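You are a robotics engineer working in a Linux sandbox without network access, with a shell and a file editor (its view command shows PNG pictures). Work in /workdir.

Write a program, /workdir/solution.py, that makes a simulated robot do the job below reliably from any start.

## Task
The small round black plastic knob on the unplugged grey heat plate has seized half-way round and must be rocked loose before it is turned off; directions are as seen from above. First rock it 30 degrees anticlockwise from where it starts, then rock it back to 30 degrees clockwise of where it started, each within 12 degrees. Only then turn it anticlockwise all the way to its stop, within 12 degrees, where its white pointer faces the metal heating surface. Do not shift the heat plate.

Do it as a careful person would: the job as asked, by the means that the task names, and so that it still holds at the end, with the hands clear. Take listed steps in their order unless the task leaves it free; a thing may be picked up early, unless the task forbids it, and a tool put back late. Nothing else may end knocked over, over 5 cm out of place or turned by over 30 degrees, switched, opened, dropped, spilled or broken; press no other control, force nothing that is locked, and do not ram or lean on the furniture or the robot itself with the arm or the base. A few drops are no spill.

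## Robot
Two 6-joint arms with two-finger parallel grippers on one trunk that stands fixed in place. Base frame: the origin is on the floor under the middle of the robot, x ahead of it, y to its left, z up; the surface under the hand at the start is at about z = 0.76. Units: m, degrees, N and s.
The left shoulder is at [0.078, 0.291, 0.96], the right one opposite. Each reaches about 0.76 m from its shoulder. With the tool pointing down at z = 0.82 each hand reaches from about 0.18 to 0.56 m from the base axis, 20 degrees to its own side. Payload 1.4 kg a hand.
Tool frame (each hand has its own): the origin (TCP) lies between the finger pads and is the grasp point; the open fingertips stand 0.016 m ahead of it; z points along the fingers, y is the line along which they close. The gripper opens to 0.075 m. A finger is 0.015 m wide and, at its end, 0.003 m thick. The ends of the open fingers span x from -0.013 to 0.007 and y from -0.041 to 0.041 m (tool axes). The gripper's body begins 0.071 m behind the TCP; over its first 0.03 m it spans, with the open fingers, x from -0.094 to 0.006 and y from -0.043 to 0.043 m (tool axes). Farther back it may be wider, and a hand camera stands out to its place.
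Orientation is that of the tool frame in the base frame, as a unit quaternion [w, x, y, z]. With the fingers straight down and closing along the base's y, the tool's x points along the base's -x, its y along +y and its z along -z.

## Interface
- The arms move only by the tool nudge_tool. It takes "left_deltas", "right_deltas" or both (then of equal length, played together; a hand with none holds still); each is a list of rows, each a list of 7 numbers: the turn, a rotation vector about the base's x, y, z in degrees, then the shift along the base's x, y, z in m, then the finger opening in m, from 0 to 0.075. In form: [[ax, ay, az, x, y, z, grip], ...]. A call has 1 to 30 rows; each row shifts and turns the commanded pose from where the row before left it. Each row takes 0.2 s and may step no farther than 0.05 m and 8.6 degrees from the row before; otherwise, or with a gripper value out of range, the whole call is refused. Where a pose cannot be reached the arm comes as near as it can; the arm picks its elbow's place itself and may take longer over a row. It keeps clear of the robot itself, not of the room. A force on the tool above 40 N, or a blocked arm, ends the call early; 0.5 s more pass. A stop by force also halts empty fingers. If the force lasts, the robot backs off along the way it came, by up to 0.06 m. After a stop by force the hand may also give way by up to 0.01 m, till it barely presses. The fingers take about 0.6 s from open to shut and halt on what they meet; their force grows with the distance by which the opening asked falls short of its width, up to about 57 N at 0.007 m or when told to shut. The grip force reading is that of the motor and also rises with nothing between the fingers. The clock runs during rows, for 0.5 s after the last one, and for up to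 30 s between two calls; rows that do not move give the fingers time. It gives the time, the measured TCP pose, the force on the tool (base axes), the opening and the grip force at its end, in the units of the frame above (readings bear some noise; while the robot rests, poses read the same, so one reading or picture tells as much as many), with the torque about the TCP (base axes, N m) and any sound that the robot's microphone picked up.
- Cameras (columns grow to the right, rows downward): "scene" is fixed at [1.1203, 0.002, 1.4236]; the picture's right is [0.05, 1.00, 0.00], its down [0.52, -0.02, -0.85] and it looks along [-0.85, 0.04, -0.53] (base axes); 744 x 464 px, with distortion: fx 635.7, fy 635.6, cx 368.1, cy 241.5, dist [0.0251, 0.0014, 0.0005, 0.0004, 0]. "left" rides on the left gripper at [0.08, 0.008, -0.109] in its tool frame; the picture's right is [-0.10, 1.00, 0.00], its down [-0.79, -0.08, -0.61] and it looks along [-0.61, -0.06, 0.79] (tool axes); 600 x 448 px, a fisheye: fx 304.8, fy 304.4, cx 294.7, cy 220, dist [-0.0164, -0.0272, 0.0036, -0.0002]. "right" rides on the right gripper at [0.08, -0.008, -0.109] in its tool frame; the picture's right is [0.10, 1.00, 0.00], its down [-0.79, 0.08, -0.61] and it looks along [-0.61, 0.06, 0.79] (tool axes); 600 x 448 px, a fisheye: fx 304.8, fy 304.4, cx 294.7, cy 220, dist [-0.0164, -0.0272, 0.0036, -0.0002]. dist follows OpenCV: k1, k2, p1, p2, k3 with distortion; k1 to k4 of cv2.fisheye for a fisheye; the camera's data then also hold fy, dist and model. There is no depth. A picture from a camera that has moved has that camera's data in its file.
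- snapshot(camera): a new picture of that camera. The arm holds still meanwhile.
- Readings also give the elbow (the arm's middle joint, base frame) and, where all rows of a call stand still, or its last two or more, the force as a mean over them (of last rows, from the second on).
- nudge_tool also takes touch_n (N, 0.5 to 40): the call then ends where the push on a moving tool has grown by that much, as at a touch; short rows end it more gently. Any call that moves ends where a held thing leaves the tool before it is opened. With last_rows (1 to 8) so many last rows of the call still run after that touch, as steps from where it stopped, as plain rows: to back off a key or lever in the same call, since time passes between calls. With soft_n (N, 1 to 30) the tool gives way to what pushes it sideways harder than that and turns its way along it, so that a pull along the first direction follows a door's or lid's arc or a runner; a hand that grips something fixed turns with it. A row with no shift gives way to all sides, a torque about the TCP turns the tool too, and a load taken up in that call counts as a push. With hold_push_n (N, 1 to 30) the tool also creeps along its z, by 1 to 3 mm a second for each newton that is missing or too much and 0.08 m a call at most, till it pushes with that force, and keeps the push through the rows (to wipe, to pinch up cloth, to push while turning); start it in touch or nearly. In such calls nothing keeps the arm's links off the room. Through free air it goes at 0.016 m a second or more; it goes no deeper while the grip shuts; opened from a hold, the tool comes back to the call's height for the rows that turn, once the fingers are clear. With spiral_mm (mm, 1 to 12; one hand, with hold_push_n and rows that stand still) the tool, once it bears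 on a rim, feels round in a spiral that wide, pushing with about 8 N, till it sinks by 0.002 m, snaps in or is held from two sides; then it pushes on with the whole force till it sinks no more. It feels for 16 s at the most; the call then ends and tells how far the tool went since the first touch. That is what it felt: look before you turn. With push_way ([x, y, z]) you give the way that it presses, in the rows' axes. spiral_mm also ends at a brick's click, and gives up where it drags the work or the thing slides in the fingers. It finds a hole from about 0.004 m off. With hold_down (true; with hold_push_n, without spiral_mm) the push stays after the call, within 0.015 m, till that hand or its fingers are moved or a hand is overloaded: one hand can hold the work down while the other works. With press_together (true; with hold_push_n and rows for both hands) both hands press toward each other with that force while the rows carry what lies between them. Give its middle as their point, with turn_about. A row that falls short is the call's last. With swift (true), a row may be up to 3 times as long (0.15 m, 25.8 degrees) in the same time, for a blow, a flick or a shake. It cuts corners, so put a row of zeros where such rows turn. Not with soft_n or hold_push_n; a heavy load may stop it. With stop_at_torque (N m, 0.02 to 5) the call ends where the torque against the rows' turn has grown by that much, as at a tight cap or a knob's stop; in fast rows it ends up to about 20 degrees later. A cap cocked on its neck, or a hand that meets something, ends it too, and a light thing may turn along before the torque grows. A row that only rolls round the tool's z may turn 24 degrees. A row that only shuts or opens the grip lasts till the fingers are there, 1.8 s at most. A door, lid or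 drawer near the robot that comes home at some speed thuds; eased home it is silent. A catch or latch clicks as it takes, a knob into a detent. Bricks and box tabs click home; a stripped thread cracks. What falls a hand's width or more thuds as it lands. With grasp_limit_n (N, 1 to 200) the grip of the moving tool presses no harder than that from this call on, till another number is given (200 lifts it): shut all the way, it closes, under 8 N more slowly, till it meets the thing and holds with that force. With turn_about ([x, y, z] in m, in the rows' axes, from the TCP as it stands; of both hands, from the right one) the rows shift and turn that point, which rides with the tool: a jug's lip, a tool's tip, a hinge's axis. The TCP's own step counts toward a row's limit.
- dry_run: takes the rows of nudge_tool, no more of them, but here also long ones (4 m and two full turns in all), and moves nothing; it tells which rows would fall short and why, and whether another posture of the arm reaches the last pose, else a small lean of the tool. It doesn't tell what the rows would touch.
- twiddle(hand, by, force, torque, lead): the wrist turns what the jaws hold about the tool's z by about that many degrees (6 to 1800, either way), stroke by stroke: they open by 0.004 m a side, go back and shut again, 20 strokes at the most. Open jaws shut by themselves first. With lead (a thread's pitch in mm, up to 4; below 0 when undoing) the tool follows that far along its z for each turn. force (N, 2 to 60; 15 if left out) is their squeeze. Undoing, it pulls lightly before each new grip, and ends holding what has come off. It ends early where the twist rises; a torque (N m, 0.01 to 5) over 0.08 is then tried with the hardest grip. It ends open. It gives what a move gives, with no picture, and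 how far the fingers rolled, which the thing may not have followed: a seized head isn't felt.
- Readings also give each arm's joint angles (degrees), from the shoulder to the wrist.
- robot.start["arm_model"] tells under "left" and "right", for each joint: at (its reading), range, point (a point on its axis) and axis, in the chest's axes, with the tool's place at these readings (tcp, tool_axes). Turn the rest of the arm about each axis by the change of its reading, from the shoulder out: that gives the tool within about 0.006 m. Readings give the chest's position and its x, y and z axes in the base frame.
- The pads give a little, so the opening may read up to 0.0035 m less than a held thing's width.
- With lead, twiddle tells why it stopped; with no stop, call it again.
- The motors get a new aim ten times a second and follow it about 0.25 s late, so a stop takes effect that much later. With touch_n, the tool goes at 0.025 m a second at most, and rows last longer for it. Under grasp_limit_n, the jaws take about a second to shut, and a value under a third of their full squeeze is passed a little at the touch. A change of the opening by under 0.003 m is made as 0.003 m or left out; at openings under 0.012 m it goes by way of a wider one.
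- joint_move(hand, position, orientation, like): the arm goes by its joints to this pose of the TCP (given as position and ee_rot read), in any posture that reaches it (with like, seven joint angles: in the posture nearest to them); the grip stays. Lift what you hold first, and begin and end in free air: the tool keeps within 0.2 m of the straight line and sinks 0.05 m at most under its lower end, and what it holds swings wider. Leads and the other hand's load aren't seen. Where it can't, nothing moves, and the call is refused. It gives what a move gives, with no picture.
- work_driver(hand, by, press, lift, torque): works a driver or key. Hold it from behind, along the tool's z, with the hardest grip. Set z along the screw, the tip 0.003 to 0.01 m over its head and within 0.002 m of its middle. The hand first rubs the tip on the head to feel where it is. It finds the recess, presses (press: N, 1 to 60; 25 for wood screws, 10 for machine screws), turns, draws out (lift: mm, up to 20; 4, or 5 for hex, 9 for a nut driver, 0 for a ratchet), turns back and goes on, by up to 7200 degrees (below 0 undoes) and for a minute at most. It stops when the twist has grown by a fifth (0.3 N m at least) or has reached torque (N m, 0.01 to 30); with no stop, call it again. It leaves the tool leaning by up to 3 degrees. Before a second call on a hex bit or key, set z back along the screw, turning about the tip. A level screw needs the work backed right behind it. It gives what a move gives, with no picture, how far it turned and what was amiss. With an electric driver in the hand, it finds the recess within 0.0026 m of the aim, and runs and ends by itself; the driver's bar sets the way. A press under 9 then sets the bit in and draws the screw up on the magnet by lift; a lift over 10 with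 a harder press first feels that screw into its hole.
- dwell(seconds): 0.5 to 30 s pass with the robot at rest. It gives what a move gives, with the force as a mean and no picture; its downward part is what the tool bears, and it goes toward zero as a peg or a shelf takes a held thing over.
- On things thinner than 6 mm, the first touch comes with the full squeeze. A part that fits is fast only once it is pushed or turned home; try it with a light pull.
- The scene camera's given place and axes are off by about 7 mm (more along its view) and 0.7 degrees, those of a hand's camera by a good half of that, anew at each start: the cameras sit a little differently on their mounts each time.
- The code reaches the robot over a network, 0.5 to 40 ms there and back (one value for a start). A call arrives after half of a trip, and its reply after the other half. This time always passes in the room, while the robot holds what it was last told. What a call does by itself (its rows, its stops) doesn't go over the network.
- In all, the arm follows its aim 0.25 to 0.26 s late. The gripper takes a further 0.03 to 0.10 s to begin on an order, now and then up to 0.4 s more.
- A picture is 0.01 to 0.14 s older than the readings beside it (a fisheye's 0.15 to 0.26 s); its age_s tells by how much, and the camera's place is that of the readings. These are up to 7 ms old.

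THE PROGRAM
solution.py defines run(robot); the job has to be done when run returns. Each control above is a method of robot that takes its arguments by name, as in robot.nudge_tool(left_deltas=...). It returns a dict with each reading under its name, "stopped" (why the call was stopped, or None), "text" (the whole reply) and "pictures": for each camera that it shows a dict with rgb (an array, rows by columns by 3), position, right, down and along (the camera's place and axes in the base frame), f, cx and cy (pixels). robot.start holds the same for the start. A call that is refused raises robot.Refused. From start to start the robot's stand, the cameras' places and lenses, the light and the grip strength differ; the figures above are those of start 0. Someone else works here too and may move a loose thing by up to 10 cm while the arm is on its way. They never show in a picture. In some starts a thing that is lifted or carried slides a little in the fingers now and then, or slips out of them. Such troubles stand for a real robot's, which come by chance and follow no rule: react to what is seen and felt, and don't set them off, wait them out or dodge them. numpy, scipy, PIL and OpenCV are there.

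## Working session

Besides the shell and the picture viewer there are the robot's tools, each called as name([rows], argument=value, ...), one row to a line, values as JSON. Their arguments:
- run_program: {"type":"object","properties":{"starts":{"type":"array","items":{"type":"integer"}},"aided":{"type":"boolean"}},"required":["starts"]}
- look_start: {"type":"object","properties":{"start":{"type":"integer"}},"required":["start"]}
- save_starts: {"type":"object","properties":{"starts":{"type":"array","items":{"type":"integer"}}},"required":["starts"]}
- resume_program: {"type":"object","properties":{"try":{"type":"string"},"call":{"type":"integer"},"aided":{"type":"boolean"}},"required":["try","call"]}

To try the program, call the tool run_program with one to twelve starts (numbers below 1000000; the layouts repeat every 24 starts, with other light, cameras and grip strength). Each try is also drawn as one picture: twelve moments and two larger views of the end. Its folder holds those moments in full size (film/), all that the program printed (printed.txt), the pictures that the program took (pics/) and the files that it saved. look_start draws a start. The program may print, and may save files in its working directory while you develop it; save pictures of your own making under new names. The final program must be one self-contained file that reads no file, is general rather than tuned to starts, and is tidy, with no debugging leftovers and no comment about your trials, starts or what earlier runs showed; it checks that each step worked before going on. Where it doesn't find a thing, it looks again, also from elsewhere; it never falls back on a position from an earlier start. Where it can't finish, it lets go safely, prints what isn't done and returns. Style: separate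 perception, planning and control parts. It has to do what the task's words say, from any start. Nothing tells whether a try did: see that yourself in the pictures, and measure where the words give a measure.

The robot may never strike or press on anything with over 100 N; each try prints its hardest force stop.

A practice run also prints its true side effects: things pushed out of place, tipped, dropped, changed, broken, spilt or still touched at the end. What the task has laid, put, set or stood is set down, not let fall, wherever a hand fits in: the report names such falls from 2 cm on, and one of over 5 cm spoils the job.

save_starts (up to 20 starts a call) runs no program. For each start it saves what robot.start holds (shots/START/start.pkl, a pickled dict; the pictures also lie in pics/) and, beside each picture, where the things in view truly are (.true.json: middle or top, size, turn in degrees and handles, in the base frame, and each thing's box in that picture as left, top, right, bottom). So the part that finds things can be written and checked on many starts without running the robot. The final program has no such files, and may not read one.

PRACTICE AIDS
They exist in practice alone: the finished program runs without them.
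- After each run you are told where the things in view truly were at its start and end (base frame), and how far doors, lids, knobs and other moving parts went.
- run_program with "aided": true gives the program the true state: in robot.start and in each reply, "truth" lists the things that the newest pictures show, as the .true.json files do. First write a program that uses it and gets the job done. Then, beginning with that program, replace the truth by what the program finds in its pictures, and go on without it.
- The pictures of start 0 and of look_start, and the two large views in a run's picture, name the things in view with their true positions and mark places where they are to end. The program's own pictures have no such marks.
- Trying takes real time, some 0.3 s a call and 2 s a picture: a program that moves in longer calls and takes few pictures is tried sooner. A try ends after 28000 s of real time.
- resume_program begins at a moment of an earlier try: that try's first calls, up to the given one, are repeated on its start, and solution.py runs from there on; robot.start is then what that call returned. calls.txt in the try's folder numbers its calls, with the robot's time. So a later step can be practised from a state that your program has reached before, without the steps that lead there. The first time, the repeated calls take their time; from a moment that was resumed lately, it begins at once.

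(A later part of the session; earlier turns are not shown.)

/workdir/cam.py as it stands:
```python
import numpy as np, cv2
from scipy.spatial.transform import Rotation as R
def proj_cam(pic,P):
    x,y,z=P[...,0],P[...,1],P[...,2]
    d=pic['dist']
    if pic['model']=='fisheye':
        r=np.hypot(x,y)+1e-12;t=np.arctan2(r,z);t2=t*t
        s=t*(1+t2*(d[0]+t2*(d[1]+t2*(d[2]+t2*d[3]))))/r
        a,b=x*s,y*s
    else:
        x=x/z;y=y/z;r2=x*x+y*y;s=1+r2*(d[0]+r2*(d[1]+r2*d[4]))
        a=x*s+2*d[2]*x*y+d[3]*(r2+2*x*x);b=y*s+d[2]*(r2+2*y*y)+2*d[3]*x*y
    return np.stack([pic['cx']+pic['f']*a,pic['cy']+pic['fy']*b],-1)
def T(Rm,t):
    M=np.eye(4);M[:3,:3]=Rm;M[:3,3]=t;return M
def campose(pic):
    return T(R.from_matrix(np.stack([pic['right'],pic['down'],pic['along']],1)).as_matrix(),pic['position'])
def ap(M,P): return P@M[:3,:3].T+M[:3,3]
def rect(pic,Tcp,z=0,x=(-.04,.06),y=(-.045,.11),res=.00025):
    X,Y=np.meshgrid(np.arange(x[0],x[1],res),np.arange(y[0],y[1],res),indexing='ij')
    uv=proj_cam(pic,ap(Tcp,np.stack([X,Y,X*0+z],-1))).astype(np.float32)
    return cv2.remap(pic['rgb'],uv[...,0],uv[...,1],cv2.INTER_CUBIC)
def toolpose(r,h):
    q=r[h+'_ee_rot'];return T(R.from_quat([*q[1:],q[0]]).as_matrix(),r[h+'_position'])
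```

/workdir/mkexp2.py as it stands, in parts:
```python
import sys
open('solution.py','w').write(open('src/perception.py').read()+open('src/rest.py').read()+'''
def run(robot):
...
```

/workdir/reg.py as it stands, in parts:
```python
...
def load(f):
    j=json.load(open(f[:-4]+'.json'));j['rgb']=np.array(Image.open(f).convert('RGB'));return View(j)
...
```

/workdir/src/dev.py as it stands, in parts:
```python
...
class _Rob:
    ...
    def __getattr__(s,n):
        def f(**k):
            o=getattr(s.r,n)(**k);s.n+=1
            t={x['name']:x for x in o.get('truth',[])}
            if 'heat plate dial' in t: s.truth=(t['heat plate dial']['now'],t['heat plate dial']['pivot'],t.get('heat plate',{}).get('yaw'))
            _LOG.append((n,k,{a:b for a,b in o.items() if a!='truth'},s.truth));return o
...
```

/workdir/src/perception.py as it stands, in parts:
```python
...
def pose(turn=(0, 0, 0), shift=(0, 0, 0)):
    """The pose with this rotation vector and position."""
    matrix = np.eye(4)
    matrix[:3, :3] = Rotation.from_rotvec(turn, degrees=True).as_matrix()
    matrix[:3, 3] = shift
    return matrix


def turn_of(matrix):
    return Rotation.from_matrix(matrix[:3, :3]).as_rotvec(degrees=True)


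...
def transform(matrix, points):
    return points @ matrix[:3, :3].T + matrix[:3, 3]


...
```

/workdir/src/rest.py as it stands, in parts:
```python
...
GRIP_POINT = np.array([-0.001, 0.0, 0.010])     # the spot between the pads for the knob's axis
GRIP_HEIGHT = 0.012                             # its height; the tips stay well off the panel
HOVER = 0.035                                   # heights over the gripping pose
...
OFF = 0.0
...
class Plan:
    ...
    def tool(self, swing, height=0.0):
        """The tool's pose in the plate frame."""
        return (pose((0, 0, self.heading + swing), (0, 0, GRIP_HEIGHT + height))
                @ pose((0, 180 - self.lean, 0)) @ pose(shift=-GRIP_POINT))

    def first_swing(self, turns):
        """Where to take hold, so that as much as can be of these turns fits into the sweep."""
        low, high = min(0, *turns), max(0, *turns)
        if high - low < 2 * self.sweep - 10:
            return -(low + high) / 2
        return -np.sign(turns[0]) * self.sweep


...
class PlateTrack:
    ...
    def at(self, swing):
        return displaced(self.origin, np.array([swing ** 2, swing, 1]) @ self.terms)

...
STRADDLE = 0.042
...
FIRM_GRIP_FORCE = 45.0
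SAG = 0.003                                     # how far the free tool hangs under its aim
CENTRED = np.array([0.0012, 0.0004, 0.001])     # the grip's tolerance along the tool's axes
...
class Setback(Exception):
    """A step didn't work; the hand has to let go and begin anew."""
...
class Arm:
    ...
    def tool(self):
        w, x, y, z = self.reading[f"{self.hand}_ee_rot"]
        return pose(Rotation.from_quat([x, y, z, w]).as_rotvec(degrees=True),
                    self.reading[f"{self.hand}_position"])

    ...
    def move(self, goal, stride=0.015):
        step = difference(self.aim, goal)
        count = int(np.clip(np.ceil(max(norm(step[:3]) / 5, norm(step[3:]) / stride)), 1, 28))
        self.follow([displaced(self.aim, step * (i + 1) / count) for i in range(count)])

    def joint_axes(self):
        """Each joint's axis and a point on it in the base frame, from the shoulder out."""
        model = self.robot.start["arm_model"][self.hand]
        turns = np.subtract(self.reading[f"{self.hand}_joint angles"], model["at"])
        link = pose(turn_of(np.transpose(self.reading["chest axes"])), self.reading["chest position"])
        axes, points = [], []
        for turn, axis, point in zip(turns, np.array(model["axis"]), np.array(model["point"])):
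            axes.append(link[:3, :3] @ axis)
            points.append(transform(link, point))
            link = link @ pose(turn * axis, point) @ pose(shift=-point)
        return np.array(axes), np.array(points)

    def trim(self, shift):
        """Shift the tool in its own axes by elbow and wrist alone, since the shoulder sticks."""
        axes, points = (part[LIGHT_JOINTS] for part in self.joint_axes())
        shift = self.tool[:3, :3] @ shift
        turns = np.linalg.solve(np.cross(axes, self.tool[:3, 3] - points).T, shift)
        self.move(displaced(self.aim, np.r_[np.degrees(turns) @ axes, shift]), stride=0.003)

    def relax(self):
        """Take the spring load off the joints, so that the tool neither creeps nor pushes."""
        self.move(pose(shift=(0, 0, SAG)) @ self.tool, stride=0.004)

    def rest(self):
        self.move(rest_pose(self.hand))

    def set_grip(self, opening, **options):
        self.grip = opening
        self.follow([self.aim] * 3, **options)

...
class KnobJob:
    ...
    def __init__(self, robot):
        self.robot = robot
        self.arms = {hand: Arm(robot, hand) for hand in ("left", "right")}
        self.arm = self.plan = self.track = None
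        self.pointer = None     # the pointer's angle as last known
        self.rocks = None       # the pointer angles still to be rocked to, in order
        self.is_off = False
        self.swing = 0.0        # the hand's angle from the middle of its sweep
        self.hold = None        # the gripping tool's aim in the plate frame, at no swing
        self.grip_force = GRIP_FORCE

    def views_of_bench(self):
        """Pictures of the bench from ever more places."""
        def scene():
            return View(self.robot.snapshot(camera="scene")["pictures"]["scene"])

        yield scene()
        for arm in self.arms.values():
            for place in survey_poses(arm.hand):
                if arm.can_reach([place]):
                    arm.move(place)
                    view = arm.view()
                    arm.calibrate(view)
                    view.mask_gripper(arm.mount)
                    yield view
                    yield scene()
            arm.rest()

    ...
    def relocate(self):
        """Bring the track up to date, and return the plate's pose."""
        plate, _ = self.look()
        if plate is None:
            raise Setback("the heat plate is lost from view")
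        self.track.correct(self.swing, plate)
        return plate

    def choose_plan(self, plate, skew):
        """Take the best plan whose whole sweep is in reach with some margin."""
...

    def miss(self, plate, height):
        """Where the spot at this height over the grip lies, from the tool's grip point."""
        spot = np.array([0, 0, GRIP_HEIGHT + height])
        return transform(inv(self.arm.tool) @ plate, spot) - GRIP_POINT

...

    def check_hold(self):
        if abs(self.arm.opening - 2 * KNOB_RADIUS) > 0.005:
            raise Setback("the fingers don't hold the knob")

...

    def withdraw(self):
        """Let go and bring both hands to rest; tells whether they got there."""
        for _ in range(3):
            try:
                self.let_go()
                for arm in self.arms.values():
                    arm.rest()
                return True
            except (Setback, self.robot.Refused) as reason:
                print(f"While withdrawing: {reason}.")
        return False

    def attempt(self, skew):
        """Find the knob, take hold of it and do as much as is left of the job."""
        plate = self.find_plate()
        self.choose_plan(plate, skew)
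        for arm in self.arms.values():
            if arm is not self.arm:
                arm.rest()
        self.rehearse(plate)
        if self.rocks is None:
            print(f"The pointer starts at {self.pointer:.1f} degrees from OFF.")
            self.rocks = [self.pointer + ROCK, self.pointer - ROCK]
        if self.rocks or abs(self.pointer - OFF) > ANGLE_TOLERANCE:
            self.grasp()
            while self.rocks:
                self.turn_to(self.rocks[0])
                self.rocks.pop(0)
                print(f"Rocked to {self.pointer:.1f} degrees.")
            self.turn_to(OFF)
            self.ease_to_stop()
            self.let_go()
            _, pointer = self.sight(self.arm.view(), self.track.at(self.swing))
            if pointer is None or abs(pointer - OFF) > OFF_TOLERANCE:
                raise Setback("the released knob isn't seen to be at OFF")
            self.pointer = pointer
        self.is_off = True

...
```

```bash
cd /workdir && cat js.py; python js.py runs/010_start1 left 3 48 2>&1 | cut -c1-150 | head -40; python js.py runs/010_start8 right 3 40 2>&1 | cut -c1-150 | head -40
```

```text
import sys;sys.path.insert(0,'src')
from perception import *
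import pickle
from cam import toolpose
np.set_printoptions(precision=2,suppress=True,linewidth=220)
def jac(st,h,q):
    m=st['arm_model'][h];T=np.eye(4);A=[];P=[]
    for at,p,a,qq in zip(m['at'],m['point'],m['axis'],q):
        p=np.array(p);a=np.array(a);A.append(T[:3,:3]@a);P.append(transform(T,p))
        T=T@pose(shift=p)@pose(a*(qq-at))@pose(shift=-p)
    tcp=transform(T,np.array(m['tcp']))
    J=np.array([np.r_[a,np.cross(a,tcp-p)*np.pi/180] for a,p in zip(A,P)]).T
    return J[:,[0,1,3,4,5,6]]
def series(r,h):
    L=pickle.load(open(r+'/log.pkl','rb'));st=pickle.load(open(f"shots/{r.split('start')[-1]}/start.pkl",'rb'))
    aim=toolpose(st,h);prev=aim;out=[]
    for i,(n,k,o,t) in enumerate(L):
        if n=='nudge_tool' and h+'_deltas' in k:
            for row in k[h+'_deltas']: aim=displaced(aim,np.array(row[:6]))
            T=toolpose(o,h)
            if o['stopped']: aim=T
            J=jac(st,h,o[h+'_joint angles'])
            out.append((i+1,row[6],T,np.linalg.solve(J,difference(T,aim)),np.linalg.solve(J,difference(prev,T)),J));prev=T
    return out
if __name__=='__main__':
    r,h,a,b=sys.argv[1:5];S=series(r,h)
    for i,g,T,e,dq,J in S:
        if int(a)<=i<=int(b): print(i,g,T[:3,3]*1000,'e',e,'dq',dq);JJ=J
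    print(JJ*np.repeat([1,1000],3)[:,None])
6 0.075 [430.7  18.4 894. ] e [ 0.2   0.68 -0.76  0.17 -0.02 -0.43] dq [  8.07  60.11 -80.67   6.92  -2.79 -28.82]
8 0.075 [433.3  15.8 857.6] e [-0.31  0.8  -0.91  0.36  0.24  0.15] dq [ -2.05  11.08 -11.84  17.11   1.53  62.53]
10 0.075 [439.7  21.  851.6] e [-0.09 -0.88  0.26 -0.2  -0.26 -0.23] dq [ -0.46   0.14   1.22  -4.78  -4.9  -28.98]
12 0.075 [439.5  23.4 851.1] e [-0.12 -0.56 -0.63  0.36 -0.51 -0.29] dq [  0.04  -0.17   0.41   0.    -7.99 -33.09]
14 0.075 [441.1  24.3 855.5] e [-0.07  0.1  -0.74  0.36 -0.45 -0.28] dq [ -0.03   1.18  -3.36   6.41  -6.84 -34.17]
16 0.075 [443.6  23.9 859.8] e [ 0.03  0.56 -0.51  0.27 -0.36 -0.37] dq [  0.01   2.62  -5.94   9.52  -2.95 -31.03]
18 0.042 [439.   22.8 851.3] e [ 0.   -0.46 -0.73  0.47  0.41  0.38] dq [-0.2  -1.18  4.34 -6.54  5.62 33.15]
20 0.042 [440.2  21.8 847.2] e [ 0.07 -0.57 -0.09 -0.05  0.56  0.31] dq [ 0.08 -0.15  1.18 -1.65  0.28  0.46]
21 0.042 [439.8  22.5 842.7] e [ 0.18 -0.57 -0.3   0.17  0.67  0.11] dq [-0.01 -0.33  1.63 -1.55  0.15  0.32]
23 0.042 [440.1  22.3 837.4] e [ 0.17 -0.34 -0.02 -0.05  0.4  -0.15] dq [ 0.12 -0.08  1.35 -1.61  0.38  0.13]
24 0.042 [439.5  22.2 834. ] e [ 0.07 -0.09 -0.09 -0.1   0.15 -0.24] dq [ 0.11  0.04  0.71 -0.74  0.11 -0.16]
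25 0.042 [440.3  21.5 834.5] e [ 0.04  0.34 -0.06 -0.19 -0.04 -0.21] dq [ 0.02 -0.01 -0.11 -0.11  0.   -0.12]
26 0.042 [441.6  20.8 834. ] e [-0.02  0.62  0.11 -0.01 -0.25 -0.24] dq [-0.02  0.01  0.08 -0.44  0.01 -0.05]
27 0.042 [440.   21.6 830.6] e [-0.01  0.79 -0.27  0.34 -0.21 -0.27] dq [-0.05  0.09  0.64 -0.38 -0.24 -0.  ]
29 0.042 [439.4  21.6 826.9] e [-0.06  0.87 -0.13  0.17 -0.26 -0.3 ] dq [ 0.04  0.33  0.24 -0.35 -0.02 -0.04]
30 0.042 [439.5  21.8 825.1] e [-0.09  1.   -0.16  0.21 -0.33 -0.41] dq [-0.03  0.1   0.23 -0.33  0.01  0.04]
31 0.042 [438.3  22.5 823.4] e [-0.06  1.33 -0.79  0.52 -0.14 -0.28] dq [-0.06 -0.17  0.72 -0.42 -0.25 -0.21]
32 0.042 [437.3  23.1 822.1] e [-0.05 -0.2  -0.63  0.6  -0.11 -0.02] dq [ 0.05  0.03  0.26 -0.06  0.11  0.02]
34 0.042 [437.9  22.8 823.7] e [-0.1   0.12 -0.87  0.47 -0.06  0.01] dq [-0.01  0.1  -0.56  0.46 -0.   -0.01]
35 0.042 [439.3  22.3 825. ] e [-0.08  0.41 -0.94  0.41  0.1   0.1 ] dq [-0.08  0.05 -0.41  0.13 -0.11 -0.06]
36 0.042 [440.9  21.8 826.2] e [-0.02  0.63 -0.71  0.27  0.19  0.05] dq [-0.07  0.12 -0.51  0.16  0.02  0.11]
37 0.042 [441.7  21.1 826.2] e [-0.05  0.86 -0.6   0.38  0.18  0.04] dq [ 0.06  0.02 -0.04 -0.21  0.12  0.  ]
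38 0.042 [440.6  21.5 822.5] e [-0.16  0.63 -0.52  0.42 -0.02 -0.09] dq [ 0.11  0.47 -0.   -0.01  0.23  0.12]
39 0.042 [440.3  21.7 823.6] e [-0.    0.   -0.44  0.44 -0.   -0.  ] dq [ 0.   -0.17  0.06  0.11  0.    0.  ]
41 0.0 [440.3  21.7 823.6] e [-0.01  0.01 -0.45  0.43  0.01  0.15] dq [ 0.01 -0.01  0.01  0.01 -0.01 -0.15]
42 0.0 [440.3  21.9 823.7] e [ 0.02 -0.14 -0.42  0.55 -0.01 -0.04] dq [-0.02 -0.03  0.03  0.    0.01  0.04]
44 0.0 [439.9  21.1 823.5] e [-0.04 -0.37 -0.05  0.23  0.13  0.6 ] dq [-0.02 -0.16  0.4  -1.13  3.17 13.97]
46 0.0 [440.   21.  823.4] e [-0.   -0.07 -0.61  0.76 -0.    0.17] dq [-0.1  -0.36  0.7  -0.78  3.25 13.42]
48 0.0 [440.   21.1 823.3] e [ 0.01 -0.05 -0.69  0.89  0.   -0.43] dq [  0.07   0.3   -0.59   1.29  -3.3  -14.04]
[[ 0.    0.58  0.58  0.58  0.81 -0.05]
 [ 0.    0.81  0.81  0.81 -0.58  0.17]
 [-1.    0.   -0.   -0.    0.14  0.98]
 [-4.87 -1.94 -4.18 -3.47  1.71 -0.61]
 [-6.62  1.39  2.99  2.48  2.36 -0.46]
 [-0.   -7.87 -4.17  0.14 -0.1   0.05]]
6 0.075 [471.  -21.4 906.5] e [ 0.05  1.01 -1.06  0.4  -0.36 -0.45] dq [   6.38   97.59 -160.     49.35   -1.93  -27.71]
8 0.075 [478.4 -15.3 863.9] e [-0.02  0.01 -0.54  0.32 -0.4  -0.33] dq [ -0.8    3.95   2.06   4.52 -10.28 -65.32]
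10 0.075 [471.1 -18.2 862.7] e [ 0.05 -0.22 -0.64  0.14  0.22  0.22] dq [ 0.07 -2.25  4.51 -5.19  6.16 29.76]
12 0.075 [468.3 -15.5 862.3] e [ 0.   -0.78  0.25 -0.65  0.33  0.07] dq [ 0.1  -0.26  0.57 -0.2   7.78 33.27]
14 0.075 [469.7 -10.9 871.5] e [-0.12  0.37  0.05 -0.24  0.54  0.38] dq [-0.07  0.29 -2.74  5.45  5.92 33.31]
16 0.075 [473.2 -10.9 872.3] e [-0.05  0.75 -0.55  0.45  0.5   0.5 ] dq [-0.48  2.56 -5.09  8.73  2.57 30.66]
18 0.042 [471.2 -15.3 862. ] e [-0.06 -1.12  0.77 -0.89 -0.36 -0.22] dq [  0.43  -0.49   3.37  -5.68  -5.26 -33.1 ]
20 0.042 [472.8 -14.2 857.8] e [ 0.1  -0.66  0.43 -0.84 -0.07 -0.17] dq [-0.1  -0.52  2.03 -2.54 -0.35 -0.22]
21 0.042 [474.2 -12.5 854.5] e [ 0.09 -0.35 -0.07 -0.29 -0.06 -0.18] dq [ 0.12  0.01  0.81 -1.44  0.13 -0.05]
23 0.042 [474.1 -11.9 847.4] e [ 0.19 -0.04 -0.18 -0.18  0.23 -0.04] dq [ 0.02  0.16  1.39 -1.76 -0.14 -0.08]
24 0.042 [473.8 -11.6 847.1] e [ 0.24  0.3   0.24 -0.81  0.32 -0.11] dq [ 0.08  0.06 -0.05  0.06  0.14  0.18]
25 0.042 [475.1  -9.3 846. ] e [ 0.13  0.79  0.08 -0.26  0.28  0.01] dq [ 0.21 -0.08  0.5  -1.13  0.2  -0.1 ]
26 0.042 [474.   -9.9 843.3] e [ 0.03  1.05 -0.1  -0.07  0.22  0.02] dq [ 0.04  0.15  0.31 -0.14  0.08  0.04]
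27 0.042 [472.6 -11.1 838.9] e [-0.06  0.82 -0.07 -0.21  0.12  0.  ] dq [ 0.    0.57 -0.11  0.29  0.08  0.03]
29 0.042 [472.7 -11.2 836.7] e [-0.12  0.68  0.57 -0.74  0.    0.06] dq [-0.04  0.23  0.07 -0.21 -0.07 -0.02]
30 0.042 [471.7 -12.2 832.9] e [-0.17  0.65  0.36 -0.66 -0.17  0.12] dq [-0.02  0.01  0.84 -0.7   0.03 -0.01]
31 0.042 [470.4 -12.6 834.7] e [-0.02 -0.13  0.   -0.23  0.1   0.06] dq [ 0.02 -0.04 -0.39  0.79 -0.1  -0.06]
33 0.0 [470.  -12.5 835. ] e [-0.03 -0.15  0.11 -0.43  0.16  0.03] dq [ 0.01  0.02 -0.11  0.19 -0.06  0.03]
34 0.0 [469.6 -12.5 835.2] e [-0.03 -0.06 -0.53  0.59 -0.01 -0.03] dq [ 0.03 -0.1   0.14 -0.03  0.01  0.03]
36 0.0 [470.  -13.7 835.4] e [ 0.11 -0.37  0.08  0.1   0.06 -0.62] dq [  0.01  -0.22   0.41  -1.05  -3.09 -14.01]
38 0.0 [470.  -14.6 835.3] e [ 0.07 -0.46  0.22  0.01 -0.03 -0.64] dq [  0.17  -0.15   0.3   -0.26  -3.08 -14.56]
40 0.0 [469.5 -13.6 835.3] e [-0.02 -0.26 -0.15  0.29  0.02  0.3 ] dq [-0.02  0.18 -0.39  1.04  3.04 13.7 ]
[[ 0.   -0.57 -0.57 -0.57 -0.79  0.27]
 [ 0.    0.82  0.82  0.82 -0.54  0.12]
 [ 1.    0.    0.    0.   -0.29 -0.95]
 [-5.   -1.79 -4.22 -3.48  1.66 -0.25]
 [ 7.15 -1.23 -2.91 -2.4  -2.39  0.73]
 [ 0.   -8.37 -4.84 -0.53 -0.05  0.02]]
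```

```bash
cd /workdir && python - <<'EOF'
import pickle,numpy as np
for r in ('010_start2','006_start2','010_start5'):
    L=pickle.load(open(f'runs/{r}/log.pkl','rb'))
    print(r)
    for n,k,o,t in L[:16]:
        if n=='dry_run': print(list(k)[0],np.round(list(k.values())[0][0],3),o['text'][:520].replace('\n',' | '))
EOF
```

```text
010_start2
left_deltas [-6.1080e+00 -1.9372e+01 -3.4639e+01  1.4000e-01 -1.8000e-01 -2.0000e-02
  7.5000e-02] every row is in reach
right_deltas [  4.027 -13.096  34.027   0.222   0.2    -0.076   0.075] right hand would fall short: row 1, 2, 3, 4, 5 (row 1: the arm would meet the other arm; short by 0.085 m and 10.0 degrees; no clear posture reaches the last pose from here; it does with the tool turned by [8.0, 12.0, 0.0] degrees about the base axes)
left_deltas [ 3.902  5.2   -3.754  0.081 -0.07  -0.056  0.075] left hand would fall short: row 1, 2, 3, 4, 5 (row 1: joint 4 at its end (1 is at the shoulder); short by 0.019 m and 1.0 degrees; no clear posture reaches the last pose from here; it does with the tool turned by [7.0, -13.0, 3.0] degrees about the base axes)
right_deltas [  5.668 -18.431  33.87    0.221   0.199  -0.077   0.075] right hand would fall short: row 1, 2, 3, 4, 5 (row 1: the arm would meet the other arm; short by 0.078 m and 10.0 degrees; no clear posture reaches the last pose from here; it does with the tool turned by [8.0, 12.0, 0.0] degrees about the base axes)
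left_deltas [ 0.6    0.8   -3.758  0.08  -0.069 -0.057  0.075] left hand would fall short: row 2, 4 (row 2: joint 4 at its end (1 is at the shoulder); short by 0.003 m and 6.0 degrees; another posture of the arm reaches the last pose)
right_deltas [  5.668 -18.431  33.87    0.221   0.199  -0.077   0.075] right hand would fall short: row 1, 2, 3, 4, 5 (row 1: the arm would meet the other arm; short by 0.078 m and 10.0 degrees; no clear posture reaches the last pose from here; it does with the tool turned by [2.0, 15.0, 0.0] degrees about the base axes)
left_deltas [ 0.6    0.8   -3.758  0.08  -0.069 -0.057  0.075] every row is in reach
006_start2
right_deltas [  3.88  -13.126  32.779   0.24    0.198  -0.1     0.075] every row is in reach
010_start5
right_deltas [  4.03  -13.096  34.05    0.222   0.2    -0.09    0.075] every row is in reach
```

```bash
cd /workdir && python - <<'EOF'
s=open('src/rest.py').read()
a=s.index('    def miss(self, plate, height):');b=s.index('    def check_hold(self):')
s=s[:a]+'''    def steer(self, height, tolerance):
        """Bring the grip point by sight to the knob's axis, this high over the gripping pose."""
        spot = np.array([0, 0, GRIP_HEIGHT + height])
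        for _ in range(25):
            plate = self.relocate()
            miss = transform(inv(self.arm.tool) @ plate, spot) - GRIP_POINT
            if all(abs(miss) < tolerance):
                return
            self.arm.trim(0.7 * miss)
        raise Setback("the fingers couldn't be centred on the knob")

    def grasp(self):
        """Lower the fingers round the knob, centre them and shut them."""
        arm, plan = self.arm, self.plan
        self.swing = plan.first_swing([goal - self.pointer for goal in self.rocks + [OFF]])
        arm.grip = STRADDLE
        arm.move(self.track.at(self.swing) @ plan.tool(self.swing, HOVER))
        arm.move(self.relocate() @ plan.tool(self.swing, 0.02))
        arm.relax()
        for height, tolerance in ((0.014, 0.003), (0.005, 0.002), (0.0, CENTRED)):
            self.steer(height, tolerance)
        if self.place is None:
            self.place = self.track.at(0)
        arm.set_grip(0.0, grasp_limit_n=self.grip_force)
        self.check_hold()
        arm.relax()
        self.hold = pose((0, 0, -self.swing)) @ inv(self.relocate()) @ arm.aim

'''+s[b:]
s=s.replace("SAG = 0.003 ","SAG = 0.002 ")
s=s.replace('''        self.choose_plan(plate, skew)
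        for arm in self.arms.values():
            if arm is not self.arm:
                arm.rest()
''','''        self.rest()
        self.choose_plan(plate, skew)
''')
s=s.replace('''                for arm in self.arms.values():
                    arm.rest()
                return True''','''                self.rest()
                return True''')
s=s.replace('''    def withdraw(self):''','''    def rest(self):
        for arm in self.arms.values():
            arm.rest()

    def withdraw(self):''')
s=s.replace('''        self.is_off = False
''','''        self.is_off = False
        self.place = None       # the plate's pose before it was first touched
''')
s=s.replace('''        link = pose(turn_of(np.transpose(self.reading["chest axes"])), self.reading["chest position"])
''','''        chest_axes = np.transpose(self.reading["chest axes"])
        link = pose(turn_of(chest_axes), self.reading["chest position"])
''')
open('src/rest.py','w').write(s)
d=open('src/dev.py').read()
d=d.replace("t.get('heat plate',{}).get('yaw'))","t.get('heat plate',{}).get('yaw'),min([c[2] for c in t.get('heat plate cord',{}).get('corners',[[0,0,0]])]))")
open('src/dev.py','w').write(d)
EOF
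cat src/perception.py src/rest.py src/dev.py > solution.py; python -c "import ast;ast.parse(open('solution.py').read())"
```

```text
(no output)
```

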